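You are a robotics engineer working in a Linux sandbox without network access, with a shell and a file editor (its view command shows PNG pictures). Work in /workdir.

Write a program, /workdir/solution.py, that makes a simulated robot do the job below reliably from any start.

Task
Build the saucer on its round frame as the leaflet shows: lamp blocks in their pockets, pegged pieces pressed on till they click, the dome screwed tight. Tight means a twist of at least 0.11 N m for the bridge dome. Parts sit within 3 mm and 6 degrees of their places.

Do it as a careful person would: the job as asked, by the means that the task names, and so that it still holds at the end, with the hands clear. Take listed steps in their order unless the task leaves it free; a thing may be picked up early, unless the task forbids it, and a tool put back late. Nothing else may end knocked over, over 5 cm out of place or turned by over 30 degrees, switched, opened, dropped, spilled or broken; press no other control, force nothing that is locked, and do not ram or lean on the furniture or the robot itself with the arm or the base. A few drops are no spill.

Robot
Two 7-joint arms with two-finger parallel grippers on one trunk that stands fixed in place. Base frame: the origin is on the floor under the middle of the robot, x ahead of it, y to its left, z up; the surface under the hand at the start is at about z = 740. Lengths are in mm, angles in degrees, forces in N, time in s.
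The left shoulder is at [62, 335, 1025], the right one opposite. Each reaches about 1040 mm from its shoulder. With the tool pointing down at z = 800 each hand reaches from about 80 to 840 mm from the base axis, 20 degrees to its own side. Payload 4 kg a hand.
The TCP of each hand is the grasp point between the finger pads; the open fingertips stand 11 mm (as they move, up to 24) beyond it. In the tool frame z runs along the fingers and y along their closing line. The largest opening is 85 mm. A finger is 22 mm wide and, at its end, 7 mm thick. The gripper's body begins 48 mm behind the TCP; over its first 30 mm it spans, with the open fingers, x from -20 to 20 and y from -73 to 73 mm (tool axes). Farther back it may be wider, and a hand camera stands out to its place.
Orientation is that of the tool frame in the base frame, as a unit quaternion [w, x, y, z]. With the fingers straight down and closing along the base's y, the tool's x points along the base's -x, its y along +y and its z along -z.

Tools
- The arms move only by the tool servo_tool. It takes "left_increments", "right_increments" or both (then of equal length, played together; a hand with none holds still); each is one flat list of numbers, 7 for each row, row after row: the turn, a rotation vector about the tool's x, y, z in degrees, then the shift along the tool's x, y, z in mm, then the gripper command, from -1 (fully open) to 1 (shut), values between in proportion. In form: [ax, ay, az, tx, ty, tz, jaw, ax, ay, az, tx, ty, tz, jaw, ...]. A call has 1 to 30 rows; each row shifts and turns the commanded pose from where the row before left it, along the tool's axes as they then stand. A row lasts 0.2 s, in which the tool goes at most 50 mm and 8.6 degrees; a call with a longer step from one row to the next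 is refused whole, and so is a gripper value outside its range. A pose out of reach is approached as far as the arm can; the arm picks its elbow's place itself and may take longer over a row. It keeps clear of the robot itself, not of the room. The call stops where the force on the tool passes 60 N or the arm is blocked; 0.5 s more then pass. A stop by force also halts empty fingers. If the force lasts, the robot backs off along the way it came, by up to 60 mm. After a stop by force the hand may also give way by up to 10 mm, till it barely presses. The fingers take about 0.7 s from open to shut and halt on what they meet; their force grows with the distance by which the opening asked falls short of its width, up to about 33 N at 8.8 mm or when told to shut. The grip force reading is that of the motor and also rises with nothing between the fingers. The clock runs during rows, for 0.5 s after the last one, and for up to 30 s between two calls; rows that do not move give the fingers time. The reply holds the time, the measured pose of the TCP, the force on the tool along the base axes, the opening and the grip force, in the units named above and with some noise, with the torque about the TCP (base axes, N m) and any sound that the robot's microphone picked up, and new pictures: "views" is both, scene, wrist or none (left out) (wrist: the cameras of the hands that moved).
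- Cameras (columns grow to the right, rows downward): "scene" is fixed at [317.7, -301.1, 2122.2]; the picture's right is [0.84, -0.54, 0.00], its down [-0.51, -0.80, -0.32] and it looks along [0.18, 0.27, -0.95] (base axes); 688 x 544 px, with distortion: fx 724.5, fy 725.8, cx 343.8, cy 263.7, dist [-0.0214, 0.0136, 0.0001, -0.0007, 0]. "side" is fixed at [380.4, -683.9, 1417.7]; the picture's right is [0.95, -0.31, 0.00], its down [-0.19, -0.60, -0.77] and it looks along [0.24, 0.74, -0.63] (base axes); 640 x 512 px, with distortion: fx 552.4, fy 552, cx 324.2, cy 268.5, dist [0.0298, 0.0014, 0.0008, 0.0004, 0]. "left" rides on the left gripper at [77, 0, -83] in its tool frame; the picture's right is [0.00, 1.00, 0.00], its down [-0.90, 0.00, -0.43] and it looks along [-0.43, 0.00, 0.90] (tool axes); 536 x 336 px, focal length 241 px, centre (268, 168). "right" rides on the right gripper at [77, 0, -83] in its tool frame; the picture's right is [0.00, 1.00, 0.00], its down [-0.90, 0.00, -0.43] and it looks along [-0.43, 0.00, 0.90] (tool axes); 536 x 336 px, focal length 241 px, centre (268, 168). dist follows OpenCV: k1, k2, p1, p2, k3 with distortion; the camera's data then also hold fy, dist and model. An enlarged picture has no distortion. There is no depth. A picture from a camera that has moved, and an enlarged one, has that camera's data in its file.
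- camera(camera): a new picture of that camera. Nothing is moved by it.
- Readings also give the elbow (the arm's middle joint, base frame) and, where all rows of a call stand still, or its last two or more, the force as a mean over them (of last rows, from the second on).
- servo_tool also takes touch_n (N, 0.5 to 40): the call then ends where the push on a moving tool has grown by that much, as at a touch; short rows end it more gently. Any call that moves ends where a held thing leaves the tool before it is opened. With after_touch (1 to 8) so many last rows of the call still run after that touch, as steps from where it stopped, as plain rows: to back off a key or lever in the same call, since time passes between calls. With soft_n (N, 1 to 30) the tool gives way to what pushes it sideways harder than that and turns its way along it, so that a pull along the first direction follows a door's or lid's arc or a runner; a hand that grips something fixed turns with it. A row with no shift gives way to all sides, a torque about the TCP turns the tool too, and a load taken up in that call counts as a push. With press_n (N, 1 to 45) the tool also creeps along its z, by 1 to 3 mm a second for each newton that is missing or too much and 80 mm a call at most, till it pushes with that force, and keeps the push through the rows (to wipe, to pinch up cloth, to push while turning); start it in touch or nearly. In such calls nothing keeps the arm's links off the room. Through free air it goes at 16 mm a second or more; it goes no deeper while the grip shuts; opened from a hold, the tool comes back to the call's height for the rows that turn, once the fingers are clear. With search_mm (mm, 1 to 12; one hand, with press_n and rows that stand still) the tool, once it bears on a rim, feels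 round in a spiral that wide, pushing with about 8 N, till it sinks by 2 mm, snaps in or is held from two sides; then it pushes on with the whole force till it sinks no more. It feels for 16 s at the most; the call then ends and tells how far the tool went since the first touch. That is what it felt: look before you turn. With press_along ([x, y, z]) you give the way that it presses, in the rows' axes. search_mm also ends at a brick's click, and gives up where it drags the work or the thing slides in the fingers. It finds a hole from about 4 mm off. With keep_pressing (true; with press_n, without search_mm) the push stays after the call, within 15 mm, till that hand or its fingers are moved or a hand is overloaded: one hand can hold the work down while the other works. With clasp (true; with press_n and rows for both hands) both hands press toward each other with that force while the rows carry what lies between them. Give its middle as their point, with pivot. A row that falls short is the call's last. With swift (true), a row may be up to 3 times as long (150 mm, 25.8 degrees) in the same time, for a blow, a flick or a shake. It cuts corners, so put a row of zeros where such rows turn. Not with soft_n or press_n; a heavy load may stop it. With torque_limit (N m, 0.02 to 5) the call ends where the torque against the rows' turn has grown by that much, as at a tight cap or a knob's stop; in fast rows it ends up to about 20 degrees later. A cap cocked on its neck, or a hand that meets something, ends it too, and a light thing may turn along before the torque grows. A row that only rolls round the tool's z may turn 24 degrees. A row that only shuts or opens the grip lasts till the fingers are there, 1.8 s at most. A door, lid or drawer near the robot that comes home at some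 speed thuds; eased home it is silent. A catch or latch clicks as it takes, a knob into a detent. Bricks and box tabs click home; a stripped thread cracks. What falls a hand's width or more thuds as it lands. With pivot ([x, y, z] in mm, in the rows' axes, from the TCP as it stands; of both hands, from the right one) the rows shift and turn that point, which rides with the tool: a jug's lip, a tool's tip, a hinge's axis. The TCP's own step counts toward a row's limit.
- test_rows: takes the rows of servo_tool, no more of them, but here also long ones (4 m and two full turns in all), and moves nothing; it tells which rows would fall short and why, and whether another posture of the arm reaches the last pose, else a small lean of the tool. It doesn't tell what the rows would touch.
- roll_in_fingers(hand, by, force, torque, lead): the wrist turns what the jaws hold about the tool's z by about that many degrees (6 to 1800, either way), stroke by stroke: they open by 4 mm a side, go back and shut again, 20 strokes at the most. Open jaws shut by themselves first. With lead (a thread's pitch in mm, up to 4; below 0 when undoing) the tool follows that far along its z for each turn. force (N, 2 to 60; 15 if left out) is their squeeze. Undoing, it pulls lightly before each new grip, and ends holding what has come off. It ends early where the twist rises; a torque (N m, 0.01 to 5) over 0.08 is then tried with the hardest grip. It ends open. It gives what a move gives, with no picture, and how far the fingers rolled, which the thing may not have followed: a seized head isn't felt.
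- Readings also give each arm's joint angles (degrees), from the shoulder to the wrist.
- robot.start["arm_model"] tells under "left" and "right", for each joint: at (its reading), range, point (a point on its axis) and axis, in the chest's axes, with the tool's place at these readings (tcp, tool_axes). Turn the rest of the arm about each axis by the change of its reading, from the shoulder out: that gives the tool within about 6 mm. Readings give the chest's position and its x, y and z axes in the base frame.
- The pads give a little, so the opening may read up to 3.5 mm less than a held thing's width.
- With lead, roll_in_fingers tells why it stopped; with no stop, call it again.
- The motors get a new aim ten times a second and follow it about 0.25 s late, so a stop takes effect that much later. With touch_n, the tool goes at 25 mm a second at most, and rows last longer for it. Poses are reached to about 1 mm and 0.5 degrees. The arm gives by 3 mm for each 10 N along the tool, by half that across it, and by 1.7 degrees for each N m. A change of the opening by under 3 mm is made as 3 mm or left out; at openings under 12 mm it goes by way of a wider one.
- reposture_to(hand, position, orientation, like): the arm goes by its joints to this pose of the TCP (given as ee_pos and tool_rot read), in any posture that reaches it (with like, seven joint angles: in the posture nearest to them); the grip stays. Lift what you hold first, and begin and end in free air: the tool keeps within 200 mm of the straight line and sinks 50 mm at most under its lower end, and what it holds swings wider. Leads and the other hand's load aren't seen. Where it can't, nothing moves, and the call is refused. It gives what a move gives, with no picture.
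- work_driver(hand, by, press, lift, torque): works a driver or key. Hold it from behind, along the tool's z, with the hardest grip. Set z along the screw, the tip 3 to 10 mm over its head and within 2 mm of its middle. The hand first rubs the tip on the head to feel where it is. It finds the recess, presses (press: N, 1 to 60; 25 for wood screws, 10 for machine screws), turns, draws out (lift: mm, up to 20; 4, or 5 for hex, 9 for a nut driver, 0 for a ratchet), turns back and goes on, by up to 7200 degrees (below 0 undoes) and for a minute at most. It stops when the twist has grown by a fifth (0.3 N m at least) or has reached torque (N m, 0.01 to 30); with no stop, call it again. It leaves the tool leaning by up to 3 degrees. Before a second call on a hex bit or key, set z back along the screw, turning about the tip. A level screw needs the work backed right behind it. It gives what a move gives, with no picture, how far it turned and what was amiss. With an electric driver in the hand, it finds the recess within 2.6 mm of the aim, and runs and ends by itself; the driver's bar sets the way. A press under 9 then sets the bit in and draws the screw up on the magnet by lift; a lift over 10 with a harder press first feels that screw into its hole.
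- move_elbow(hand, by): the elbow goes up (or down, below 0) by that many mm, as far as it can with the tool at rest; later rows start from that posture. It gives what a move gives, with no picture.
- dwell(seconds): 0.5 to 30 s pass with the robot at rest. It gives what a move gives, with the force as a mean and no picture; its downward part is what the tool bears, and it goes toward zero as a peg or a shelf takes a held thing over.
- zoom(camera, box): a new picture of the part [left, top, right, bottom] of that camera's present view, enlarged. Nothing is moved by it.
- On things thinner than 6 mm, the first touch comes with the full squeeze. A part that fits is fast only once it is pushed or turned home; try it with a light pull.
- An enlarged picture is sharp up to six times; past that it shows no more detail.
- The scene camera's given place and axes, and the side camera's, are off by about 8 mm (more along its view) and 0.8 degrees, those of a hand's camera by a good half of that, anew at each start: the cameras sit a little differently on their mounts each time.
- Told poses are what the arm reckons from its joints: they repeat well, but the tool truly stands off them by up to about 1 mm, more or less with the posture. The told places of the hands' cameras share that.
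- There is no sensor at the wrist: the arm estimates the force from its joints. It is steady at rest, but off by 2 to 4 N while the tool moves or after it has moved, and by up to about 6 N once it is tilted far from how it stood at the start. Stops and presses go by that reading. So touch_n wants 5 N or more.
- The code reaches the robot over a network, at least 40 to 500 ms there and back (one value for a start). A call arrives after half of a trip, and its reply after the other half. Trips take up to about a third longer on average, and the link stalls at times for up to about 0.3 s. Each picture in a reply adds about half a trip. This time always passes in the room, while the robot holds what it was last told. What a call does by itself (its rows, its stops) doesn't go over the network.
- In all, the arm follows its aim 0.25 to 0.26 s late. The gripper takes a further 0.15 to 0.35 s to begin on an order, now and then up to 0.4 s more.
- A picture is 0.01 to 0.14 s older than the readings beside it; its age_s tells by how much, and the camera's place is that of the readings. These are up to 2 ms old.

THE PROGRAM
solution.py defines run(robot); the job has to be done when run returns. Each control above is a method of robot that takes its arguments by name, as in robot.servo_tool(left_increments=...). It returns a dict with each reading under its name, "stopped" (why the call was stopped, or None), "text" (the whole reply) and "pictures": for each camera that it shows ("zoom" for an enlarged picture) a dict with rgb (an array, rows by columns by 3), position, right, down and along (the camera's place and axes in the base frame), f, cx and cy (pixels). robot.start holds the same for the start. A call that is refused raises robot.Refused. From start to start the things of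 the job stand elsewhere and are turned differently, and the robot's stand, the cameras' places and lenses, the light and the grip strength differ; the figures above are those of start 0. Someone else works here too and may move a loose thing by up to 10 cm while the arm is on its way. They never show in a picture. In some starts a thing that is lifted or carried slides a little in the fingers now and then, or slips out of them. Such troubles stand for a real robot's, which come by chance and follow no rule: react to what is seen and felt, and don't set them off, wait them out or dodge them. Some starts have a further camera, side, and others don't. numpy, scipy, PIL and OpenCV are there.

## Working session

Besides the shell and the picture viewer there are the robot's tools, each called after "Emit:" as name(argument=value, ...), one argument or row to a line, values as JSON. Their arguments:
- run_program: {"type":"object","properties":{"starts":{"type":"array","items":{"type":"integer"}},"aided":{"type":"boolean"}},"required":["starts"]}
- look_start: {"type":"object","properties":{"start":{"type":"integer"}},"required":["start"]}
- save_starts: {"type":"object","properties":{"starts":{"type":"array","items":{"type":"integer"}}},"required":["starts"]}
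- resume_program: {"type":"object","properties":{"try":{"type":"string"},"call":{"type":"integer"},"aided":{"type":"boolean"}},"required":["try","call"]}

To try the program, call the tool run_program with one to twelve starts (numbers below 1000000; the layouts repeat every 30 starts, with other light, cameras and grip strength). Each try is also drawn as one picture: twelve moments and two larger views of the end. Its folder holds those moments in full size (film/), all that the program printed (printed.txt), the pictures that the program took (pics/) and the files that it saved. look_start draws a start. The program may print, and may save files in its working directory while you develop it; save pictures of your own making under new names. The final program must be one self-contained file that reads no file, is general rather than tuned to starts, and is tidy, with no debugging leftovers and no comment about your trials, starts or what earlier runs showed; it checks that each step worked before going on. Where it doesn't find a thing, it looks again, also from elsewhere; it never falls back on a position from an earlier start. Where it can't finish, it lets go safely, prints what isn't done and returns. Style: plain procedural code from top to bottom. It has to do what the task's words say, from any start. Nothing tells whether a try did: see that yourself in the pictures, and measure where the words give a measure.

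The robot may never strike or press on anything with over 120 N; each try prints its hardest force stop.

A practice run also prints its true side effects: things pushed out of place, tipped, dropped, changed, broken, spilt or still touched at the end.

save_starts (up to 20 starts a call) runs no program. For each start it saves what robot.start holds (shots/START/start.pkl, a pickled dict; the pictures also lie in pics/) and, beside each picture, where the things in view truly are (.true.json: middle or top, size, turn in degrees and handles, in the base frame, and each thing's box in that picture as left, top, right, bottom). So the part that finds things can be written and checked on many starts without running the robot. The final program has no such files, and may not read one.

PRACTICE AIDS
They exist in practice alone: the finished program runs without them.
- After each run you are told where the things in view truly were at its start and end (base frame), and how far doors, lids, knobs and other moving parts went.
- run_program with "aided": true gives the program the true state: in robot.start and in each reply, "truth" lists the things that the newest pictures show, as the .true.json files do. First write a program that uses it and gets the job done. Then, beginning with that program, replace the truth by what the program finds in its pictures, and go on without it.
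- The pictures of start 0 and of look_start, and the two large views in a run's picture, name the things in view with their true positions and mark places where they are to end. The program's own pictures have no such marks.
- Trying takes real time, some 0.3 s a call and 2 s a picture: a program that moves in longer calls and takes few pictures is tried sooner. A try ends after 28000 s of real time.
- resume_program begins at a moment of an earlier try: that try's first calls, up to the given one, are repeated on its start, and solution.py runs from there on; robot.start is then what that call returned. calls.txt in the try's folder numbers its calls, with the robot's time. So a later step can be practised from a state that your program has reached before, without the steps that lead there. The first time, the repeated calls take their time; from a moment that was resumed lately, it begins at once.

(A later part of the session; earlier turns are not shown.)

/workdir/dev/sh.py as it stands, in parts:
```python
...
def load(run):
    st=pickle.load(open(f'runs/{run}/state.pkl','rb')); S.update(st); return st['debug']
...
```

```bash
cd /workdir && cat src/75_plan.py src/80_handle.py dev/main_a.py dev/main_b.py dev/lib.py dev/sh.py
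```

```text
# ---------------------------------------------------------------- planning a grip

def kind(name):
    return name.split()[-1]


def grip(point, closing, width, tilt, depth, cost, offset=0.0):
    """A grip in a thing's own frame: the fingers come from above, tipped about their closing line, and
    end that much beyond the point."""
    pose = shift(point) @ yaw(closing - 90) @ turn([0, tilt, 0]) @ DOWN @ shift(offset, 0, depth - fingertip(width))
    return {"pose": pose, "width": width, "cost": cost}


def seating_grips(name):
    """The grips with which a thing can be put in its place."""
    round_about = range(0, 180, 15)
    places = {  # (lowest point for the fingertips, closing line, width, cost)
        "lamp": [((0, 0, 6), 90, 9, 0)],
        "board": [((0, 0, 12), 90, 16, 0)],
        "panel": [(polar(94.1, a, 2), a, 45.8, abs(a) / 2) for a in (0, -7, 7, -14, 14)],
        "hull": [(polar(48.4, a, 16.5), a, 45.2, abs(a) / 3) for a in (0, -12, 12, -24, 24)],
        "wedge": [((88, 0, 25.5), 90, 26, 0)],
        "tower": [((0, 0, 26), a, 54, 0) for a in round_about],
        "dome": [((0, 0, 2), a, 33, 0) for a in round_about],
        "beacon": [((0, 0, 3), a, 13.6, 0) for a in round_about]}[kind(name)]
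    tilts = [0] if name == "dome" else [0, -5, 5, -10, 10, -15, 15, -20, 20]
    return [grip(point + 8 * abs(np.sin(np.radians(tilt))) * UP, closing + flip, width, tilt, 0, cost + abs(tilt))
            for point, closing, width, cost in places for flip in (0, 180) for tilt in tilts]


def obstacles(ignored=None):
    """Points on all that stands on the table, except for one loose thing."""
    things = [apply(thing["pose"], S["solids"][thing["name"]]["points"][::2]) for thing in S["loose"] if thing is not ignored]
    rim = block([(*S["mat"]["half"], 0)], "mat")["rings"][0]
    return np.concatenate(things + [apply(S["frame"], S["solids"]["frame"]["points"][::2]),
                                    apply(S["mat"]["pose"], rim), S["leaflet"]])


def clearance(T, opening, points):
    """The least distance of the hand from some points."""
    local = apply(inv(T), points)
    local = local[(np.abs(local[:, :2]) < 120).all(1) & (local[:, 2] < 45)]
    least = 20.0
    for low, high in gripper_boxes(opening):
        outside = np.maximum(np.maximum(low - local, local - high), 0)
        least = min(least, np.sqrt((outside ** 2).sum(1).min(initial=400)))
    return least


def headroom(T, opening):
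    """The height of the hand above the mat or the table, with some to spare for all but the fingertips."""
    boxes = gripper_boxes(opening)
    corners = apply(T, np.stack([boxes[:, corner, [0, 1, 2]] for corner in np.ndindex(2, 2, 2)], 1))
    heights = (corners[..., 2] - support(corners)).min(1)
    return min(heights[:2].min(), heights[2:].min() - 5)


def reaches(hand, T, rise=50):
    return within_reach(hand, T, 6) and within_reach(hand, shift(0, 0, rise) @ T)


def comfortable(hand, T):
    q = posture(hand, T)
    return q is not None and joint_room(hand, q) > 6


def opening_for(thing, way, points):
    """The opening with which the fingers can come down around a thing, or None."""
    T = thing["pose"] @ way["pose"]
    own = apply(thing["pose"], S["solids"][thing["name"]]["points"])
    for spare in (16, 9):
        opening = min(way["width"] + spare, 85)
        if min(headroom(T, opening), headroom(T, way["width"])) > 1 and clearance(T, opening, own) > 2:
            if min(clearance(T, opening, points), clearance(T, way["width"], points)) > spare / 6:
                return opening
    return None


def best_way(thing, grips, goals, hands=HANDS):
    """The cheapest way to take a thing to one of some poses, each given as (pose, cost), or None."""
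    points, options, openings = obstacles(thing), [], {}
    for number, way in enumerate(grips):
        pick = thing["pose"] @ way["pose"]
        able = [hand for hand in hands if reaches(hand, pick)] if pick[2, 2] < -0.25 else []
        for goal, cost in goals if able else []:
            put = goal @ way["pose"]
            for hand in able if put[2, 2] < -0.25 else []:
                if reaches(hand, put):
                    far = sum(np.linalg.norm(T[:3, 3] - S["arms"][hand]["shoulder"]) for T in (pick, put))
                    options.append((way["cost"] + cost + far / 100 + (pick[0, 0] < 0) + (put[0, 0] < 0), number, hand, goal))
    for cost, number, hand, goal in sorted(options, key=lambda option: option[0]):
        way = grips[number]
        if number not in openings:
            openings[number] = opening_for(thing, way, points)
        put = goal @ way["pose"]
        if openings[number] and headroom(put, way["width"]) > 1 and clearance(put, way["width"] + 6, points) > 0.7:
            if comfortable(hand, thing["pose"] @ way["pose"]) and comfortable(hand, put):
                return {**way, "hand": hand, "opening": openings[number], "goal": goal, "cost": cost}
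    return None


# ---------------------------------------------------------------- taking and carrying

def note(*a):
    print("   ", *[np.round(x, 2).tolist() if isinstance(x, (np.ndarray, float)) else x for x in a])


def solid_of(thing):
    return S["solids"][thing["name"]]


def middle(thing):
    return apply(thing["pose"], solid_of(thing)["centre"])


def use(hand):
    """Takes the other hand out of the way."""
    other = HANDS[hand == "left"]
    if S["busy"] == other:
        park(other)
    S["busy"] = hand


def inspect(thing, hand, facing):
    """Looks at a loose thing from two sides and brings its pose up to date.  Gives the pictures."""
    use(hand)
    solid, centre, views = solid_of(thing), middle(thing), []
    for lean in (25.5, -3):
        T = leaned_into_reach(hand, looking(centre, 175 + solid["size"] / 2, facing, lean), centre)
        travel(hand, T, S["table"] + 110, rest=3, opening=85)
        views.append(picture_of(hand, [centre], solid["size"] + 18))
    found = search(thing["name"], views, lambda points: np.hypot(*(points - centre)[:, :2].T) < 20)
    S["debug"].append(("inspect", thing["name"], views, found))
    if not found or found[0][0] < 0.55:
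        raise Failed("lost " + thing["name"])
    thing["pose"] = fit(solid, found[0][1], views, (1, 0.5))[0]
    note("inspect", thing["name"], [round(float(f[0]), 2) for f in found], middle(thing), angle_between(thing["pose"][:3, 2], UP))
    return views


def from_picture(view, goal):
    """The pose to aim at so that the tool gets to a goal worked out from the latest picture."""
    return S["aim"][view["hand"]] @ inv(view["tool"]) @ goal


def squeeze(hand, opening):
    S["opening"][hand] = opening
    return send(hand, still(3))


def take(thing, way, views):
    """Grips a loose thing and lifts it.  Keeps its pose in the hand."""
    hand, solid = way["hand"], solid_of(thing)
    travel(hand, thing["pose"] @ way["pose"] @ shift(0, 0, -45), S["table"] + 100, rest=3, opening=way["opening"])
    view = picture_of(hand, apply(thing["pose"], solid["points"]), 10)
    pose, met, _ = fit(solid, thing["pose"], [view], (3, 2, 1, 0.5), (2, 2, 0.7, 1, 1, 3))
    S["debug"].append(("pregrasp", thing["name"], view, pose))
    note("pregrasp", hand, way["cost"], way["opening"], met, apply(pose, solid["centre"]) - middle(thing))
    thing["pose"] = pose
    goal = from_picture(view, pose @ way["pose"])
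    ok = move(hand, [goal @ shift(0, 0, -30)]) and move(hand, [goal], step=10, rest=2, touch_n=7)
    note("down", ok, S["reply"]["stopped"], force(hand))
    squeeze(hand, 0)
    note("gap", gap(hand), way["width"], S["reply"][hand + "_grip_force"], force(hand))
    S["loose"] = [other for other in S["loose"] if other is not thing]
    thing["held"] = inv(way["pose"])
    move(hand, [shift(0, 0, 35) @ S["aim"][hand]], step=15, rest=2)
    view = picture_of(hand, apply(tool(hand) @ thing["held"], solid["points"]), 8)
    met = see_held(thing, view, (3, 2, 1, 0.5))
    S["debug"].append(("lifted", thing["name"], view, thing["held"]))
    note("lifted", gap(hand), met, apply(thing["held"], solid["centre"]) - apply(inv(way["pose"]), solid["centre"]),
         rotvec(thing["held"] @ way["pose"]))


def see_held(thing, view, reaches):
    pose, met, _ = fit(solid_of(thing), view["tool"] @ thing["held"], [view], reaches, (1.5, 1.5, 1, 2, 2, 2))
    thing["held"] = inv(view["tool"]) @ pose
    return met


def carry(thing, hand, goal):
    """Takes a held thing to a pose, just high enough to pass over what lies between."""
    solid, T = solid_of(thing), goal @ inv(thing["held"])
    start, points = S["aim"][hand], obstacles()
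    path = np.linspace(start[:2, 3], T[:2, 3], 40)
    near = cKDTree(path).query(points[:, :2])[0] < solid["size"] + 45
    hang = max(-apply(placed(A, 0) @ thing["held"], solid["points"])[:, 2].min() for A in (start, T))
    top = points[near & (points[:, 2] < S["table"] + 85), 2].max(initial=S["table"] + MAT)
    return travel(hand, T, top + max(hang, 28) + 10, step=30, rest=3)


def align(thing, hand, seat, rise, rounds=3):
    """Brings a held thing to a height above its seat, seeing both in one picture.  Gives the pose to aim at for the seat."""
    solid, frame = solid_of(thing), S["solids"]["frame"]
    for number in range(rounds):
        points = np.concatenate([apply(tool(hand) @ thing["held"], solid["points"]), apply(S["frame"] @ seat, solid["points"])])
        view = picture_of(hand, points, 35 if solid["size"] < 30 else 15)
        held = see_held(thing, view, (2, 1, 0.5))
        pose = view["tool"] @ thing["held"]
        before = S["frame"]
        S["frame"], met, _ = fit(frame, S["frame"], [view], (3, 2, 1, 0.5), (2, 2, 0.7, 0.1, 0.1, 0.5), [(solid, pose)])
        target = S["frame"] @ seat
        if thing["name"] in ROUND:
            target = target @ yaw(rotvec(inv(target) @ pose)[2])
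        miss = apply(pose, solid["centre"]) - apply(target, solid["centre"])
        S["debug"].append(("align", thing["name"], view, pose, S["frame"]))
        note("align", held, met, "frame", S["frame"][:3, 3] - before[:3, 3], "miss", miss, rotvec(pose @ inv(target)))
        goal = from_picture(view, target @ inv(thing["held"]))
        if np.hypot(*miss[:2]) < 1 and abs(miss[2] - rise) < 2:
            break
        move(hand, [shift(0, 0, rise) @ goal], step=8, rest=3)
    return goal


def seat_of(name):
    """A thing's place in the frame's own axes."""
    colour = name.split()[0]
    return {"panel": yaw(PANELS.get(colour, 0)) @ shift(0, 0, DECK), "hull": yaw(HULLS.get(colour, 0)) @ shift(0, 0, DECK),
            "dome": shift(0, 0, DECK + 36.7), "beacon": shift(92, 0, DECK + 33)}.get(kind(name), shift(0, 0, DECK))


def unload(hand):
    """Takes back the push that the arm has stored up."""
    for _ in range(4):
        if force(hand)[2] < 4:
            break
        send(hand, [np.r_[0, 0, 0, tool(hand)[2, :3] * max(0.15 * force(hand)[2], 0.8)]] * 2 + still(1))
    S["aim"][hand] = tool(hand)

import pickle, time
def strip(x):
    if isinstance(x, dict): return {k: strip(v) for k, v in x.items() if k not in ("levels", "plans", "cast") or "rgb" not in x}
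    if isinstance(x, (list, tuple)): return type(x)(strip(v) for v in x)
    return x
def save():
    pickle.dump(strip({k: v for k, v in S.items() if k not in ("robot", "solids", "pieces", "reply")}), open('state.pkl', 'wb'))
def begin(robot):
    S.update(robot=robot, reply=dict(robot.start), table=740.0, debug=[], loose=[])
    read_arms(robot.start); make_solids()
    S["aim"] = {h: tool(h) for h in HANDS}; S["opening"] = {h: 85 for h in HANDS}; S["mount"] = {h: MOUNT for h in HANDS}
def extra(r): return [l for l in r['text'].split('\n') if not l.startswith(('left_','right_','left j','right j','chest','time','stopped in row'))]
def state(hand, goal, label):
    r = S["reply"]; print('  ', label, (r["stopped"] or '')[:20], 'off', np.round(tool(hand)[:3,3]-goal[:3,3],1), 'F', force(hand), 'gap', gap(hand), 't', r['time'], extra(r))
def do(name, seat, rise, off=0):
    things = [t for t in S['loose'] if t['name'] == name and t['pose'][2,2] > .9]
    if not things: print('no', name); return
    thing = min(things, key=lambda t: abs(middle(t)[1]-60))
    print(name, S['reply']['time'])
    goals = [(S['frame'] @ seat @ yaw(a), 0) for a in (range(0,360,30) if name in ROUND else (0,180) if name=='lamp' else (0,))]
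    way = best_way(thing, seating_grips(name), goals)
    if not way: print('no way'); return
    hand = way['hand']
    views = inspect(thing, hand, 180)
    way = best_way(thing, seating_grips(name), goals, [hand])
    if not way: print('no way 2'); return
    seat = inv(S['frame']) @ way['goal']
    take(thing, way, views)
    carry(thing, hand, shift(0, 0, rise + 12) @ way['goal'])
    goal = shift(off,0,0) @ align(thing, hand, seat, rise)
    move(hand, [shift(0,0,-2) @ goal], step=2, rest=2, touch_n=6); state(hand, goal, 'touch')
    down = (-tool(hand)[2,:3]).tolist()
    if name == 'dome':
        for i in range(3):
            r = call('roll_in_fingers', hand=hand, by=1800, force=30, torque=.15, lead=1.0); state(hand, goal, 'roll')
    elif name != 'lamp':
        send(hand, still(5), press_n=28, search_mm=3, press_along=down); state(hand, goal, 'search')
    unload(hand); state(hand, goal, 'unload')
    squeeze(hand, way['width'] + 6); state(hand, goal, 'open')
    g = shift(0, 0, 45) @ S['aim'][hand]
    move(hand, [g], step=15, rest=0); state(hand, g, 'up')
    squeeze(hand, 85)
    solid = S['solids'][name]
    view = picture_of(hand, apply(S['frame'] @ seat, solid['points']), 20)
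    pose, met, _ = fit(solid, S['frame'] @ seat, [view], (3,2,1,.5), others=[(S['solids']['frame'], S['frame'])])
    F, met2, _ = fit(S['solids']['frame'], S['frame'], [view], (3,2,1,.5), others=[(solid, pose)])
    D = inv(F @ seat) @ pose
    note('placed', met, met2, apply(D, solid['centre']) - solid['centre'], rotvec(D), heading(F[:3,0]))
    S['debug'].append(('placed', name, view, pose, F))
    S['pieces']['frame'] += moved(seat, *S['pieces'][name]); S['solids']['frame'] = build(S['pieces']['frame'])
def run(robot):
    begin(robot); S['busy'] = None
    try:
        survey()
        for th in S['loose']: note(th['name'], middle(th), angle_between(th['pose'][:3,2],UP))
        do('lamp', pocket_seat(40), 8)
        do('board', seat_of('board'), 47)
        for i,c in enumerate(PANELS): do(c+' panel', seat_of(c+' panel'), 10, off=1.5*(i==1))
        for c in HULLS: do(c+' hull', seat_of(c+' hull'), 18)
        do('wedge', seat_of('wedge'), 32)
        do('tower', seat_of('tower'), 47)
        do('dome', seat_of('dome'), 11)
        do('beacon', seat_of('beacon'), 11)
    finally: save()
import pickle,sys,glob,time,json,os
os.chdir('/workdir')
exec(compile(''.join(open(f).read() for f in sorted(glob.glob('src/*.py'))),'solution_dev','exec'))
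np.set_printoptions(precision=2,suppress=True,linewidth=160)
S['mount']={h:MOUNT for h in HANDS}
S['table']=740.0
def old_view(f,hand='right',gap=85):
    p=pickle.load(open(f,'rb'))
    p=p[0] if isinstance(p,(tuple,list)) else p
    told=shift(p['position']); told[:3,:3]=Rotation.from_matrix(np.stack([p['right'],p['down'],p['along']],1)).as_matrix()
    return dict(hand=hand,tool=told@inv(MOUNT),gap=gap,f=p['f'],rgb=p['rgb'],centre=np.array([p['cx'],p['cy']])-.5)
def draw(view,things,scale=1,others=(),crop=None):
    im=cv2.resize(view['rgb'][:,:,::-1],None,fx=scale,fy=scale,interpolation=cv2.INTER_CUBIC).copy()
    al=[]
    for solid,pose in things:
        e=visible_edges(solid,pose,view,others,most=5000)
        for (u,v),c in zip(project(view,apply(pose,e[0])),e[2]):
            al.append((u*scale,v*scale))
            cv2.circle(im,(int(((u+.5)*scale-.5)*16),int(((v+.5)*scale-.5)*16)),12,(255,0,255) if c>.6 else (255,255,0),-1,cv2.LINE_AA,4)
    if crop and al:
        c=((np.min(al,0)+np.max(al,0))/2).astype(int); im=cv2.getRectSubPix(im,crop,(float(c[0]),float(c[1])))
    return im
def tile(ims,cols,out='v/a.png'):
    H=max(i.shape[0] for i in ims); W=max(i.shape[1] for i in ims); rows=(len(ims)+cols-1)//cols
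    m=np.zeros((rows*H,cols*W,3),np.uint8)
    for k,i in enumerate(ims): m[k//cols*H:k//cols*H+i.shape[0],k%cols*W:k%cols*W+i.shape[1]]=i
    cv2.imwrite(out,m)
def show(T): return '%s yaw %.1f tilt %.1f'%(np.round(T[:3,3],2),heading(T[:3,0]),angle_between(T[:3,2],UP))
SURV=(18,20,22,23,26,4,5,21,28,29,15,11)
def truth(s): return json.load(open(f'shots/{s%30}/pics/000_scene.true.json'))['things']
def tname(n):
    w=n.split()
    return w[0]+' panel' if 'panel' in n else w[0]+' hull' if 'hull' in n else 'lamp' if 'lamp' in n else 'tower' if 'tower' in n else n
def tpose(t):
    n=tname(t['name']); a=90+PANELS[n.split()[0]] if 'panel' in n else 90+HULLS[n.split()[0]] if 'hull' in n else 0
    p=apply(yaw(a),S['solids'][n]['points']); c=(p.min(0)+p.max(0))/2
    return shift(t['centre'])@yaw(t['yaw'])@shift(-c)@yaw(a)
def best_views(V,p,k=3,margin=30):
    out=[]
    for v in V:
        uv=project(v,p)
        if (uv>margin).all() and (uv<np.array([536,336])-margin).all(): out.append((np.hypot(*(camera_pose(v)[:2,3]-p[:2])),v))
    return [v for d,v in sorted(out,key=lambda x:x[0])[:k]]
from lib import *
make_solids()
def load(run):
    st=pickle.load(open(f'runs/{run}/state.pkl','rb')); S.update(st); return st['debug']
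def pics(D,kinds,names=None,over=True,scale=1):
    ims=[]
    for d in D:
        if d[0] not in kinds or (names and d[1] not in names): continue
        sol=S['solids'][d[1]]; F=S['solids']['frame']
        if d[0]=='inspect': L=[(v,[(sol,d[3][0][1])] if d[3] else []) for v in d[2]]
        elif d[0]=='lifted': L=[(d[2],[(sol,d[2]['tool']@d[3])])]
        elif d[0] in('align','placed'): L=[(d[2],[(sol,d[3]),(F,d[4])])]
        else: L=[(d[2],[(sol,d[3])])]
        for v,th in L:
            im=draw(v,th if over else [],scale); cv2.putText(im,d[0]+' '+d[1],(4,14),0,.5,(0,255,255),1); ims.append(im)
    return ims
if __name__=='__main__':
    D=load(sys.argv[1]); ims=pics(D,sys.argv[2].split(','),sys.argv[3].split(',') if len(sys.argv)>3 and sys.argv[3] else None,over=len(sys.argv)<5)
    print(len(ims)); tile(ims[:12],3)
```

```bash
cd /workdir && cat runs/013_start11/printed.txt | cut -c1-220; ls runs/013_start11
```

```text
left 7 [ 0.48  3.17  5.4  -0.28 -0.08 -0.24 -5.11  1.94  0.59 -0.    0.08  0.21] 0.49505491117588674
right 8 [-2.29 -2.33  0.74 -0.36  0.32 -0.15  1.27 -0.01 -1.43 -0.01 -0.01 -0.11] 0.5235926905100524
    yellow panel [401.09, 356.56, 754.84] 2.58
    blue panel [674.65, 382.19, 755.04] 1.02
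    red panel [534.47, 221.12, 758.34] 0.52
    orange panel [672.63, 248.62, 757.26] 1.87
    green panel [537.32, 401.01, 755.49] 1.43
    teal hull [539.79, -205.7, 764.46] 0.81
    purple hull [639.26, -205.92, 764.34] 0.47
    black panel [436.96, 220.88, 756.52] 2.01
    white hull [401.23, -188.18, 762.94] 3.02
    tower [518.03, -426.62, 758.7] 11.12
    board [556.32, -325.57, 758.43] 1.4
    dome [747.39, -304.55, 746.66] 0.83
    beacon [527.85, 230.96, 755.72] 3.6
    wedge [432.24, -334.2, 772.19] 0.94
    lamp [403.15, 95.65, 754.17] 1.65
    lamp [404.55, 30.07, 756.04] 175.97
    lamp [368.02, 50.8, 745.89] 6.65
    lamp [402.46, -43.87, 756.41] 2.06
    lamp [370.67, -45.5, 745.69] 171.39
    lamp [805.99, 167.04, 742.82] 177.9
lamp 92.1
no way
board 92.1
    inspect board [0.83, 0.83, 0.69, 0.68] [556.32, -325.49, 759.01] 0.41
    pregrasp right 18.05 32 0.9 [0.41, -0.07, -0.07]
    down True None [-1.6, -0.7, 0.4]
    gap 16.0 16 26.5 [-1.6, -0.8, 0.1]
    lifted 16.0 0.8 [-0.42, 0.13, -0.24] [-0.54, -0.21, -0.04]
    align 0.72 0.87 frame [-0.11, 0.18, -0.04] miss [-0.54, -0.67, 58.91] [0.27, 0.19, 0.13]
    align 0.72 0.87 frame [0.16, 0.11, -0.02] miss [0.19, 0.18, 46.82] [0.06, -0.37, 0.14]
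   touch stopped in row 25 (r off [0.6 0.6 5.6] F [-0.4 -0.9  1.3] gap 16.0 t 142.1 []
   search stopped in row 5 (ri off [ 0.7  0.7 -1.7] F [-2.  -0.4  1.3] gap 16.0 t 145.3 ['the right tool went since the first touch: [-0.3, -0.1, -7.0]', 'heard: snap']
   unload stopped in row 5 (ri off [ 0.7  0.7 -1.7] F [-2.  -0.4  1.3] gap 16.0 t 145.3 ['the right tool went since the first touch: [-0.3, -0.1, -7.0]', 'heard: snap']
   open  off [ 0.9  1.  -1.8] F [-2.7 -0.7  0.8] gap 22.0 t 146.9 []
   up  off [ 0.  -0.4  0.1] F [-0.3  0.  -0.9] gap 22.0 t 148.2 []
    placed 0.89 0.87 [0.03, 0.06, 0.3] [-0.03, 0.25, -0.07] 0.06
yellow panel 150.2
    inspect yellow panel [0.93, 0.93, 0.43, 0.37] [401.83, 355.39, 757.83] 1.22
    pregrasp left 11.3 61.8 0.96 [-0.05, -0.12, -0.22]
    down True None [0.4, 0.2, 1.0]
    gap 46.0 45.8 26.2 [0.1, 0.1, 0.7]
    lifted 46.0 0.94 [0.07, 0.15, -0.01] [-0.55, 0.19, 0.02]
    align 0.89 0.91 frame [-0.59, -0.21, 1.53] miss [0.65, 0.28, 20.76] [0.38, 0.15, 0.21]
    align 0.91 0.9 frame [-0.1, -0.32, -0.08] miss [-0.08, -0.48, 10.43] [-0.28, -0.04, -0.16]
   touch stopped in row 6 (le off [0.7 0.2 5.9] F [ 0.5 -0.2  1.2] gap 46.0 t 180.6 []
   search stopped in row 5 (le off [-1.2 -0.1  0.5] F [-1.  -1.8  1.1] gap 46.0 t 189.1 ['the left tool went since the first touch: [-2.1, -0.2, -5.0]', 'heard: snap']
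   unload stopped in row 5 (le off [-1.2 -0.1  0.5] F [-1.  -1.8  1.1] gap 46.0 t 189.1 ['the left tool went since the first touch: [-2.1, -0.2, -5.0]', 'heard: snap']
   open  off [-1.2 -0.   0.5] F [-1.1 -1.4  0.1] gap 52.4 t 190.7 []
   up  off [ 0.1  0.4 -0.5] F [-1.3 -1.  -1.7] gap 52.4 t 192.0 []
    placed 0.96 0.89 [0.05, 0.48, 0.93] [-0.52, 0.46, 0.09] 0.44
blue panel 193.8
    inspect blue panel [0.91, 0.91, 0.46, 0.43] [674.53, 381.1, 757.08] 0.77
    pregrasp left 13.35 61.8 0.97 [0.41, 0.05, 0.2]
    down True None [0.2, -0.8, -0.4]
    gap 46.0 45.8 26.6 [-1.5, 0.2, 0.2]
    lifted 46.0 0.93 [0.59, 0.19, 0.09] [-0.17, -0.03, -0.18]
    align 0.94 0.88 frame [-1.01, 0.46, -0.23] miss [1.02, -1.06, 23.02] [0.02, 0.12, -0.12]
    align 0.93 0.88 frame [0.18, 0.14, 0.16] miss [0.03, 0.21, 9.27] [0.02, 0.09, -0.22]
   touch stopped in row 4 (le off [-0.6 -0.1  6.5] F [-0.5 -0.3 -0.1] gap 46.0 t 222.7 []
   search stopped in row 5 (le off [-0.6 -0.3 -0.4] F [-1.1 -0.3  0. ] gap 46.0 t 226.4 ['the left tool went since the first touch: [-0.1, -0.3, -5.6]', 'heard: snap']
   unload stopped in row 5 (le off [-0.6 -0.3 -0.4] F [-1.1 -0.3  0. ] gap 46.0 t 226.4 ['the left tool went since the first touch: [-0.1, -0.3, -5.6]', 'heard: snap']
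   open  off [-0.5 -0.3 -0.3] F [-1.5  0.2  0. ] gap 52.1 t 227.9 []
   up  off [ 0.1  0.6 -0.1] F [-1.   0.6 -1.8] gap 52.1 t 229.3 []
    placed 0.97 0.9 [0.02, 0.13, 0.69] [-0.22, 0.5, 0.02] 0.48
red panel 231.1
    inspect red panel [0.9, 0.9, 0.51, 0.42] [534.83, 221.2, 756.84] 0.45
    pregrasp left 12.36 61.8 0.97 [0.06, -0.02, 0.5]
    down True None [-2.1, -0.3, 0.0]
    gap 46.0 45.8 26.5 [-1.0, -0.3, -0.3]
    lifted 46.0 0.93 [0.11, -0.08, 0.09] [-0.34, 0.46, 0.09]
    align 0.93 0.89 frame [-0.04, -0.38, 0.44] miss [-0.94, -0.35, 21.29] [0.1, -0.43, -0.11]
    align 0.96 0.89 frame [-0.32, -0.13, 0.07] miss [-0.2, 0.33, 10.23] [-0.08, 0.21, -0.03]
   touch stopped in row 7 (le off [ 0.3 -0.4  4.6] F [-1.  -1.5 -0.4] gap 46.0 t 257.6 []
   search stopped in row 5 (le off [ 0.3 -0.2 -1.1] F [-2.3 -2.3  0.6] gap 46.0 t 263.3 ['the left tool went since the first touch: [-0.4, 0.3, -5.5]', 'heard: snap']
   unload stopped in row 5 (le off [ 0.3 -0.2 -1.1] F [-2.3 -2.3  0.6] gap 46.0 t 263.3 ['the left tool went since the first touch: [-0.4, 0.3, -5.5]', 'heard: snap']
   open  off [ 0.1 -0.2 -2.2] F [-3.  -1.9 -1.1] gap 52.1 t 264.9 []
   up  off [ 0.2 -0.2 -0.7] F [-1.5 -0.5 -1.3] gap 52.1 t 266.2 []
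    placed 0.96 0.88 [0.01, -0.4, 0.6] [0.42, 0.54, 0.01] 0.29
black panel 268.0
    inspect black panel [0.92, 0.92, 0.46, 0.45] [436.9, 221.54, 756.78] 0.43
    pregrasp left 12.09 61.8 0.97 [0.12, -0.38, 0.47]
    down True None [-1.6, -1.1, 0.7]
    gap 46.0 45.8 26.8 [-1.8, -0.7, -0.8]
    lifted 46.0 0.94 [-0.13, 0.14, 0.37] [-0.12, -0.14, -0.09]
    align 0.88 0.88 frame [0.08, -0.13, -0.1] miss [-0.7, -1.13, 22.78] [0.09, 0.27, 0.12]
    align 0.93 0.86 frame [-0.02, 0.03, 0.05] miss [-0.13, 0.3, 9.91] [-0.11, -0.13, -0.35]
   touch stopped in row 6 (le off [0.3 0.3 5.6] F [-1.6  0.3 -0.6] gap 46.0 t 293.8 []
   search stopped in row 5 (le off [0.4 0.3 0.2] F [-1.8 -1.3 -0.1] gap 46.0 t 297.5 ['the left tool went since the first touch: [0.1, 0.0, -5.2]', 'heard: snap']
   unload stopped in row 5 (le off [0.4 0.3 0.2] F [-1.8 -1.3 -0.1] gap 46.0 t 297.5 ['the left tool went since the first touch: [0.1, 0.0, -5.2]', 'heard: snap']
   open  off [ 1.   0.1 -0.5] F [-1.9  0.6 -1.9] gap 52.1 t 299.1 []
   up  off [ 0.5  0.2 -0.8] F [-1.3  0.  -2. ] gap 52.1 t 300.4 []
    placed 0.9 0.89 [-0.02, 0.31, 1.02] [-0.48, 0.6, 0.11] 0.38
orange panel 302.2
    inspect orange panel [0.92, 0.92, 0.49, 0.48] [672.59, 248.8, 757.32] 0.85
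    pregrasp left 14.67 61.8 0.97 [0.12, 0.09, -0.0]
    down True None [-0.9, 0.8, -0.3]
    gap 46.0 45.8 26.4 [-0.3, 0.6, -0.6]
    lifted 46.0 0.91 [0.27, -0.08, 0.08] [0.03, 0.36, 0.04]
    align 0.93 0.88 frame [-0.02, 0.47, -0.2] miss [-0.64, -0.98, 21.75] [0.33, 0.09, 0.02]
    align 0.9 0.89 frame [0.24, -0.14, -0.16] miss [-0.13, 0.14, 9.79] [0.43, 0.11, 0.11]
   touch stopped in row 5 (le off [0.8 0.4 4.5] F [0.5 0.1 0.2] gap 46.0 t 328.5 []
   search stopped in row 5 (le off [ 0.5  0.5 -1.5] F [-1.2 -1.2  0. ] gap 46.0 t 335.2 ['the left tool went since the first touch: [-0.5, 0.0, -5.8]', 'heard: snap']
   unload stopped in row 5 (le off [ 0.5  0.5 -1.5] F [-1.2 -1.2  0. ] gap 46.0 t 335.2 ['the left tool went since the first touch: [-0.5, 0.0, -5.8]', 'heard: snap']
   open  off [ 0.5  0.5 -1.6] F [-1.2 -1.5 -0.6] gap 52.1 t 336.5 []
   up  off [-0.1 -0.5 -0.5] F [-0.9 -0.5 -1.2] gap 52.1 t 337.9 []
    placed 0.93 0.9 [-0.01, -0.07, 0.59] [0.38, 0.59, 0.09] 0.28
green panel 339.6
    inspect green panel [0.93, 0.93, 0.47, 0.47] [537.24, 399.84, 757.6] 0.65
    pregrasp left 12.59 61.8 0.97 [0.12, 0.17, 0.12]
    down True None [-2.4, -0.7, -1.6]
    gap 46.0 45.8 26.9 [-2.0, -0.7, -2.0]
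    lifted 35.3 0.26 [0.31, 0.38, 0.02] [-0.02, -0.13, 0.36]
    align 0.26 0.88 frame [-0.34, 0.15, 0.04] miss [-1.38, -0.03, 22.78] [-0.11, 0.16, 0.21]
    align 0.32 0.87 frame [-0.04, 0.09, -0.21] miss [0.17, -0.48, 10.22] [-0.01, 0.13, 0.07]
   touch  off [-0.8  0.1 -1.5] F [-2.1 -1.1  1.4] gap 0.0 t 371.1 []
   search  off [-1.3  1.4 -1.7] F [-4.1 -1.2  7.7] gap 0.0 t 388.3 ['the left tool went since the first touch: [-0.6, 1.3, 0.0]']
   unload  off [-1.4  1.5 -1.6] F [-2.6 -2.2  2.5] gap 0.0 t 389.5 []
   open  off [-0.9  1.2 -1.4] F [ 0.6 -0.1 -0.5] gap 51.7 t 391.7 []
   up  off [ 0.3  1.7 -2.4] F [-0.9 -0.3 -1.5] gap 51.7 t 393.0 []
    placed 0.59 0.92 [-1.11, 0.65, 2.52] [1.63, 0.82, -2.53] 0.42
teal hull 394.8
    inspect teal hull [0.91, 0.91, 0.48, 0.45] [540.17, -205.71, 762.88] 0.68
    pregrasp right 12.0 61.2 0.91 [-0.21, 0.43, 0.07]
    down True None [-1.0, -0.8, 0.7]
    gap 45.2 45.2 26.6 [-0.5, 0.1, 2.3]
    lifted 45.2 0.82 [-0.24, 0.15, 0.18] [0.04, -0.23, 0.8]
    align 0.87 0.83 frame [1.61, -0.45, -0.68] miss [-1.98, 0.15, 30.87] [0.28, -0.33, 0.5]
    align 0.89 0.81 frame [0.05, 0.24, 0.11] miss [-0.08, 0.22, 18.21] [0.1, 0.32, 0.06]
   touch stopped in row 11 (r off [0.1 1.2 6.5] F [-0.7 -1.2  0.9] gap 45.2 t 424.7 []
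   search stopped in row 5 (ri off [0.5 1.2 0.5] F [-0.1 -0.3 -1.5] gap 45.2 t 430.1 ['the right tool went since the first touch: [0.3, -0.1, -5.4]', 'heard: snap']
   unload stopped in row 5 (ri off [0.5 1.2 0.5] F [-0.1 -0.3 -1.5] gap 45.2 t 430.1 ['the right tool went since the first touch: [0.3, -0.1, -5.4]', 'heard: snap']
   open  off [ 0.3  1.3 -0.3] F [-1.  -0.7 -1.5] gap 51.3 t 432.1 []
   up  off [ 0.4  0.4 -0.8] F [-0.5 -1.5 -0.5] gap 51.3 t 433.5 []
    placed 0.91 0.81 [-0.12, 0.31, -0.14] [-0.32, 0.52, 0.3] 0.24
white hull 435.2
    inspect white hull [0.92, 0.92, 0.51, 0.51] [400.93, -188.74, 762.99] 0.51
    pregrasp right 11.61 61.2 0.94 [-0.16, 0.27, -0.06]
    down True None [-0.6, -0.8, 0.2]
    gap 45.2 45.2 26.8 [-0.4, -0.8, 0.2]
    lifted 45.2 0.91 [0.05, 0.12, 0.12] [0.37, -0.1, -0.2]
    align 0.88 0.73 frame [-0.3, 0.37, -0.08] miss [-0.04, -0.67, 27.46] [0.14, 0.09, 0.28]
    align 0.9 0.72 frame [0.09, -0.13, -0.04] miss [0.74, -0.05, 18.45] [0.08, 0.09, -0.23]
   touch stopped in row 10 (r off [0.8 1.1 3.4] F [-1.   0.9  3.2] gap 45.2 t 467.3 []
   search stopped in row 5 (ri off [ 0.9  0.5 -2.4] F [0.3 0.9 2.5] gap 45.2 t 473.2 ['the right tool went since the first touch: [0.0, 0.0, -5.6]', 'heard: snap']
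   unload stopped in row 5 (ri off [ 0.9  0.5 -2.4] F [0.3 0.9 2.5] gap 45.2 t 473.2 ['the right tool went since the first touch: [0.0, 0.0, -5.6]', 'heard: snap']
   open  off [ 0.9  0.5 -2.3] F [0.  0.2 1.7] gap 51.3 t 474.8 []
   up  off [ 0.1 -0.1 -0.6] F [ 0.5 -0.3 -0.1] gap 51.7 t 476.1 []
    placed 0.92 0.81 [-0.09, -0.24, -0.07] [-0.48, 0.84, 0.05] 0.26
purple hull 477.9
    inspect purple hull [0.93, 0.93, 0.46, 0.46] [640.23, -206.18, 762.65] 0.4
    pregrasp right 13.36 61.2 0.91 [-0.23, 0.33, 0.06]
    down True None [-1.3, -1.2, 2.3]
    gap 45.2 45.2 26.7 [-1.6, -0.8, 2.0]
    lifted 45.2 0.93 [0.28, -0.1, 0.32] [0.26, 0.22, 0.35]
    align 0.87 0.83 frame [-0.05, 0.07, -0.01] miss [-1.01, -0.4, 29.36] [-0.27, 0.07, 0.13]
    align 0.86 0.83 frame [0.24, -0.3, -0.21] miss [0.49, 0.0, 17.95] [-0.01, -0.27, -0.02]
   touch stopped in row 5 (ri off [ 0.4  0.2 13.5] F [-1.9 -0.8  0. ] gap 45.2 t 503.9 []
   search stopped in row 5 (ri off [ 0.3  0.4 -0.7] F [-0.5 -2.   1.9] gap 45.2 t 508.1 ['the right tool went since the first touch: [-0.1, 0.4, -5.5]', 'heard: snap']
   unload stopped in row 5 (ri off [ 0.3  0.4 -0.7] F [-0.5 -2.   1.9] gap 45.2 t 508.1 ['the right tool went since the first touch: [-0.1, 0.4, -5.5]', 'heard: snap']
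   open  off [ 0.4  0.5 -1. ] F [ 0.1 -1.2  0.7] gap 51.3 t 509.5 []
   up  off [ 0.   0.5 -0.2] F [-0.6 -1.1  0.7] gap 51.7 t 510.8 []
    placed 0.9 0.85 [0.07, -0.06, -0.17] [-0.32, 0.26, 0.02] 0.22
wedge 512.6
    inspect wedge [0.85, 0.85, 0.54, 0.54, 0.53, 0.49] [432.55, -334.73, 771.4] 0.88
    pregrasp right 11.57 42 0.84 [-0.19, 0.78, 0.32]
    down True None [-2.6, -0.5, 1.1]
    gap 25.8 26 26.6 [-2.7, -0.3, 1.1]
    lifted 25.8 0.76 [0.13, -0.03, 0.62] [0.01, 0.06, -0.17]
    align 0.68 0.9 frame [-0.09, 0.07, 0.1] miss [-0.33, -0.19, 42.84] [0.13, 1.16, 0.33]
    align 0.73 0.88 frame [0.07, -0.0, -0.08] miss [0.61, -0.01, 31.88] [0.02, -0.47, 0.01]
   touch stopped in row 18 (r off [1.7 0.4 5.2] F [-1.9 -0.6  2. ] gap 25.8 t 541.4 []
   search stopped in row 5 (ri off [ 1.   0.6 -0.3] F [-2.2 -0.4  2.4] gap 25.8 t 550.2 ['the right tool went since the first touch: [-1.0, 0.5, -5.3]', 'heard: snap']
   unload stopped in row 5 (ri off [ 1.   0.6 -0.3] F [-2.2 -0.4  2.4] gap 25.8 t 550.2 ['the right tool went since the first touch: [-1.0, 0.5, -5.3]', 'heard: snap']
   open  off [ 1.2  0.8 -1.2] F [-1.8 -0.7  1.1] gap 31.9 t 551.8 []
   up  off [0.  0.6 0. ] F [-1.8 -0.8  0.6] gap 31.9 t 553.3 []
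    placed 0.75 0.89 [-0.2, 0.06, -0.17] [0.41, 0.03, 0.07] 0.3
tower 555.2
no way
dome 555.2
    inspect dome [0.69, 0.69, 0.26] [747.74, -304.8, 745.29] 6.28
no way 2
beacon 575.5
Traceback (most recent call last):
  File "solution.py", line 1434, in run
    do('beacon', seat_of('beacon'), 11)
    ~~^^^^^^^^^^^^^^^^^^^^^^^^^^^^^^^^^
  File "solution.py", line 1395, in do
    views = inspect(thing, hand, 180)
  File "solution.py", line 1277, in inspect
    raise Failed("lost " + thing["name"])
<run_path>.Failed: lost beacon
calls.txt
film
film.png
pics
printed.txt
solution.py
state.pkl
```

View /workdir/start0/pics/000_side.png

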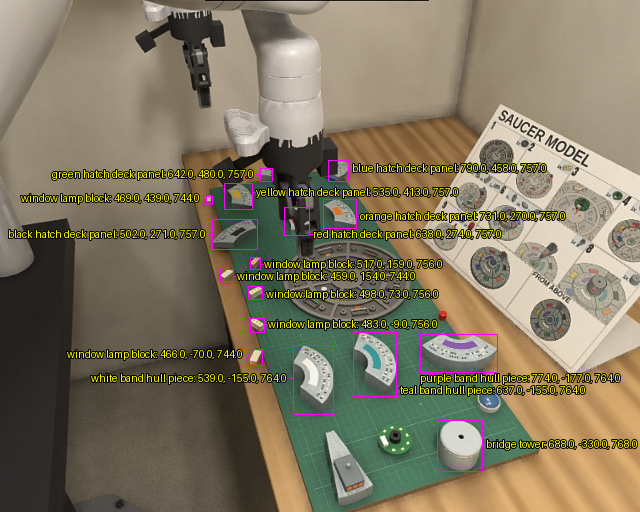

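```bash
cd /workdir && cat runs/013_start5/printed.txt | cut -c1-220 | sed -n '1,36p;/^wedge/,$p'; python3 - <<'E'
import json
for s in (11,5):
    for t in json.load(open(f'shots/{s}/pics/000_scene.true.json'))['things']:
        print(s,{k:v for k,v in t.items() if k!='box'})
E
```

```text
left 6 [ 1.65 -5.25  1.97  0.05 -0.18 -0.22  6.28 -0.62 -0.24 -0.07  0.01  0.28] 0.7797742234173767
right 8 [-1.91 -0.31 -3.05  0.45 -0.3  -0.39 -1.27 -0.19 -0.07 -0.05  0.   -0.09] 0.7621242243449118
    yellow panel [439.27, 410.31, 757.44] 1.24
    blue panel [668.19, 411.68, 756.3] 1.18
    red panel [537.3, 270.72, 757.66] 1.08
    orange panel [692.16, 280.37, 755.91] 1.67
    green panel [537.17, 410.38, 757.44] 1.18
    teal hull [540.41, -156.35, 760.74] 0.66
    purple hull [675.91, -145.8, 762.8] 2.46
    black panel [439.55, 270.78, 757.97] 2.13
    white hull [439.47, -156.73, 764.18] 1.62
    tower [423.99, -321.82, 768.28] 0.08
    board [606.61, -286.18, 758.87] 0.2
    dome [703.22, -314.46, 749.74] 2.32
    beacon [736.1, -242.98, 746.13] 1.38
    wedge [533.55, -384.03, 765.92] 8.32
    lamp [412.46, 125.96, 756.88] 11.3
    lamp [363.73, 68.35, 744.01] 78.83
    lamp [364.92, 2.28, 743.17] 87.32
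    lamp [780.93, 140.06, 745.03] 173.0
    lamp [404.92, -4.67, 755.45] 0.63
    lamp [389.99, -43.74, 755.71] 0.34
lamp 102.6
    inspect lamp [0.77, 0.77, 0.76, 0.76, 0.56, 0.55] [406.16, -5.15, 756.15] 0.28
    pregrasp left 12.11 25 0.97 [0.22, 0.19, 0.03]
    down True None [-0.5, 2.1, 0.1]
    gap 9.1 9 31.1 [-0.6, 1.9, 0.0]
    lifted 9.1 0.69 [-0.84, 0.09, -0.31] [0.05, 0.01, 0.05]
    align 0.61 0.82 frame [1.52, 0.29, -0.02] miss [-1.23, -0.94, 21.6] [-0.1, -0.29, -0.05]
    align 0.63 0.82 frame [-0.25, -0.13, -0.05] miss [-0.24, 0.3, 7.87] [0.0, 0.22, -0.01]
   touch  off [0.2 0.6 1.1] F [-2.9  1.   4. ] gap 8.7 t 149.1 []
   unload  off [0.2 0.5 1.2] F [-2.2  0.7  2.9] gap 8.7 t 150.5 []
   open  off [0.4 0.8 0.1] F [-1.1  0.2  0.5] gap 14.8 t 152.2 []
   up  off [ 0.2 -0.4 -0.8] F [-1.   1.4 -0.4] gap 14.8 t 153.8 []
    placed 0.98 0.81 [-0.28, 0.24, 0.04] [0.72, -0.19, 0.08] 0.08
board 156.1
wedge 576.1
    inspect wedge [0.92, 0.91, 0.63, 0.59, 0.58, 0.56] [533.26, -383.03, 767.65] 8.05
    pregrasp right 13.72 42 0.83 [0.37, -0.12, 0.41]
    down True None [-0.3, -0.3, -0.3]
    gap 25.8 26 30.9 [0.9, -0.4, 2.6]
    lifted 25.8 0.77 [0.79, 0.02, 0.19] [-0.15, 0.65, -0.06]
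    align 0.84 0.9 frame [0.19, -0.28, -0.09] miss [-0.3, -0.17, 43.06] [0.18, 0.14, 0.05]
    align 0.82 0.88 frame [0.17, 0.09, -0.08] miss [0.17, -0.06, 32.44] [0.22, 0.26, -0.11]
   touch stopped in row 18 (r off [0.7 0.1 5.7] F [-0.8  0.5  1. ] gap 25.8 t 615.3 []
   search  off [2.6 1.  1.4] F [0.9 0.5 9. ] gap 25.8 t 632.6 ['the right tool went since the first touch: [1.8, 0.8, -4.0]']
   unload  off [2.5 0.9 1.7] F [4.  1.9 1.8] gap 25.8 t 636.8 []
   open  off [2.5 0.9 1.8] F [-1.2 -1.   0.3] gap 31.9 t 639.1 []
   up  off [-2.4 -0.5 -2.1] F [-1.4 -0.3 -0.3] gap 31.9 t 640.7 []
    placed 0.78 0.87 [1.16, -0.24, 1.76] [-0.81, -3.5, -0.16] 0.22
tower 642.8
no way
dome 642.8
no way
beacon 642.8
    inspect beacon [0.64, 0.64, 0.25] [736.54, -242.13, 746.76] 4.01
    pregrasp right 19.71 29.6 0.56 [0.2, 0.22, 0.0]
    down True None [-2.4, -1.3, -1.4]
    gap 13.7 13.6 30.4 [-2.5, -0.8, -0.5]
    lifted 13.7 0.53 [-0.11, 0.19, -0.05] [-0.09, 0.05, -0.01]
    align 0.64 0.8 frame [-0.27, -0.15, -0.24] miss [0.35, 0.01, 22.8] [0.04, -0.03, 0.0]
    align 0.67 0.78 frame [0.03, -0.16, -0.12] miss [0.75, 0.75, 13.37] [0.21, -0.15, 0.0]
    align 0.67 0.78 frame [-0.1, 0.13, -0.2] miss [0.69, 0.78, 13.3] [0.31, -0.3, 0.0]
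   touch stopped in row 5 (ri off [-0.1 -0.  13.1] F [ 0.1 -0.1  2.4] gap 13.7 t 695.8 []
   search stopped in row 5 (ri off [-7.2 -2.8 -1.7] F [1.8 0.9 2.5] gap 13.3 t 705.3 ['the right tool went since the first touch: [-6.7, -2.7, -14.5]', 'heard: snap']
   unload stopped in row 5 (ri off [-7.2 -2.8 -1.7] F [1.8 0.9 2.5] gap 13.3 t 705.3 ['the right tool went since the first touch: [-6.7, -2.7, -14.5]', 'heard: snap']
   open  off [-6.4 -3.2 -2.2] F [0.1 0.  0. ] gap 20.1 t 707.0 []
   up  off [ 0.7 -0.3 -0.6] F [-1.3 -0.2  0. ] gap 20.1 t 708.6 []
    placed 0.38 0.78 [-3.19, 0.93, 3.04] [1.22, -0.45, -0.4] 0.04
11 {'name': 'window lamp block', 'centre': [369.0, 52.0, 746.0], 'size': [24.0, 9.0, 13.0], 'yaw': 95.0, 'tilt': 0, 'foot_top_z': [740.0, 753.0]}
11 {'name': 'window lamp block', 'centre': [405.0, 97.0, 756.0], 'size': [24.0, 9.0, 13.0], 'yaw': -121.0, 'tilt': 0, 'foot_top_z': [750.0, 763.0]}
11 {'name': 'window lamp block', 'centre': [406.0, 31.0, 756.0], 'size': [24.0, 9.0, 13.0], 'yaw': 0.0, 'tilt': 0, 'foot_top_z': [750.0, 763.0]}
11 {'name': 'window lamp block', 'centre': [403.0, -43.0, 756.0], 'size': [24.0, 9.0, 13.0], 'yaw': 83.0, 'tilt': 0, 'foot_top_z': [750.0, 763.0]}
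11 {'name': 'window lamp block', 'centre': [368.0, -40.0, 752.0], 'size': [24.0, 9.0, 13.0], 'yaw': -147.0, 'tilt': 31, 'foot_top_z': [740.0, 764.0]}
11 {'name': 'window lamp block', 'centre': [371.0, -82.0, 753.0], 'size': [24.0, 9.0, 13.0], 'yaw': -166.0, 'tilt': 49, 'foot_top_z': [740.0, 766.0]}
11 {'name': 'bridge tower', 'centre': [518.0, -423.0, 765.0], 'size': [54.0, 53.0, 37.0], 'yaw': 93.0, 'tilt': 17, 'foot_top_z': [739.0, 791.0]}
11 {'name': 'red hatch deck panel', 'centre': [538.0, 224.0, 757.0], 'size': [93.0, 87.0, 15.0], 'yaw': -126.0, 'tilt': 0, 'foot_top_z': [750.0, 765.0]}
11 {'name': 'yellow hatch deck panel', 'centre': [405.0, 360.0, 757.0], 'size': [56.0, 108.0, 15.0], 'yaw': 77.0, 'tilt': 0, 'foot_top_z': [750.0, 765.0]}
11 {'name': 'blue hatch deck panel', 'centre': [671.0, 380.0, 757.0], 'size': [96.0, 76.0, 15.0], 'yaw': 55.0, 'tilt': 0, 'foot_top_z': [750.0, 765.0]}
11 {'name': 'green hatch deck panel', 'centre': [535.0, 397.0, 757.0], 'size': [96.0, 76.0, 15.0], 'yaw': -159.0, 'tilt': 0, 'foot_top_z': [750.0, 765.0]}
11 {'name': 'orange hatch deck panel', 'centre': [674.0, 246.0, 757.0], 'size': [56.0, 108.0, 15.0], 'yaw': 66.0, 'tilt': 0, 'foot_top_z': [750.0, 765.0]}
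11 {'name': 'black hatch deck panel', 'centre': [440.0, 220.0, 757.0], 'size': [93.0, 87.0, 15.0], 'yaw': -53.0, 'tilt': 0, 'foot_top_z': [750.0, 765.0]}
11 {'name': 'purple band hull piece', 'centre': [637.0, -205.0, 764.0], 'size': [65.0, 109.0, 28.0], 'yaw': -155.0, 'tilt': 0, 'foot_top_z': [750.0, 778.0]}
11 {'name': 'white band hull piece', 'centre': [401.0, -189.0, 764.0], 'size': [117.0, 55.0, 28.0], 'yaw': 137.0, 'tilt': 0, 'foot_top_z': [750.0, 778.0]}
11 {'name': 'teal band hull piece', 'centre': [537.0, -205.0, 764.0], 'size': [65.0, 109.0, 28.0], 'yaw': -22.0, 'tilt': 0, 'foot_top_z': [750.0, 778.0]}
5 {'name': 'window lamp block', 'centre': [391.0, -42.0, 756.0], 'size': [24.0, 9.0, 13.0], 'yaw': 8.0, 'tilt': 0, 'foot_top_z': [750.0, 763.0]}
5 {'name': 'window lamp block', 'centre': [371.0, -102.0, 753.0], 'size': [24.0, 9.0, 13.0], 'yaw': -23.0, 'tilt': 39, 'foot_top_z': [740.0, 766.0]}
5 {'name': 'window lamp block', 'centre': [364.0, 70.0, 744.0], 'size': [24.0, 9.0, 13.0], 'yaw': -18.0, 'tilt': 90, 'foot_top_z': [740.0, 749.0]}
5 {'name': 'window lamp block', 'centre': [412.0, 128.0, 756.0], 'size': [24.0, 9.0, 13.0], 'yaw': 63.0, 'tilt': 0, 'foot_top_z': [750.0, 763.0]}
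5 {'name': 'window lamp block', 'centre': [406.0, -3.0, 756.0], 'size': [24.0, 9.0, 13.0], 'yaw': 0.0, 'tilt': 0, 'foot_top_z': [750.0, 763.0]}
5 {'name': 'window lamp block', 'centre': [366.0, 4.0, 744.0], 'size': [24.0, 9.0, 13.0], 'yaw': 85.0, 'tilt': 90, 'foot_top_z': [740.0, 749.0]}
5 {'name': 'bridge tower', 'centre': [425.0, -320.0, 768.0], 'size': [54.0, 53.0, 37.0], 'yaw': -179.0, 'tilt': 0, 'foot_top_z': [750.0, 787.0]}
5 {'name': 'red hatch deck panel', 'centre': [538.0, 274.0, 757.0], 'size': [93.0, 87.0, 15.0], 'yaw': -126.0, 'tilt': 0, 'foot_top_z': [750.0, 765.0]}
5 {'name': 'yellow hatch deck panel', 'centre': [435.0, 413.0, 757.0], 'size': [56.0, 108.0, 15.0], 'yaw': 178.0, 'tilt': 0, 'foot_top_z': [750.0, 765.0]}
5 {'name': 'blue hatch deck panel', 'centre': [665.0, 418.0, 757.0], 'size': [96.0, 76.0, 15.0], 'yaw': -39.0, 'tilt': 0, 'foot_top_z': [750.0, 765.0]}
5 {'name': 'green hatch deck panel', 'centre': [536.0, 418.0, 757.0], 'size': [96.0, 76.0, 15.0], 'yaw': 64.0, 'tilt': 0, 'foot_top_z': [750.0, 765.0]}
5 {'name': 'orange hatch deck panel', 'centre': [688.0, 284.0, 757.0], 'size': [56.0, 108.0, 15.0], 'yaw': -65.0, 'tilt': 0, 'foot_top_z': [750.0, 765.0]}
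5 {'name': 'black hatch deck panel', 'centre': [440.0, 270.0, 757.0], 'size': [93.0, 87.0, 15.0], 'yaw': -53.0, 'tilt': 0, 'foot_top_z': [750.0, 765.0]}
5 {'name': 'purple band hull piece', 'centre': [676.0, -140.0, 764.0], 'size': [65.0, 109.0, 28.0], 'yaw': 119.0, 'tilt': 0, 'foot_top_z': [750.0, 778.0]}
5 {'name': 'white band hull piece', 'centre': [439.0, -155.0, 764.0], 'size': [117.0, 55.0, 28.0], 'yaw': 87.0, 'tilt': 0, 'foot_top_z': [750.0, 778.0]}
5 {'name': 'teal band hull piece', 'centre': [537.0, -155.0, 764.0], 'size': [65.0, 109.0, 28.0], 'yaw': -22.0, 'tilt': 0, 'foot_top_z': [750.0, 778.0]}
```

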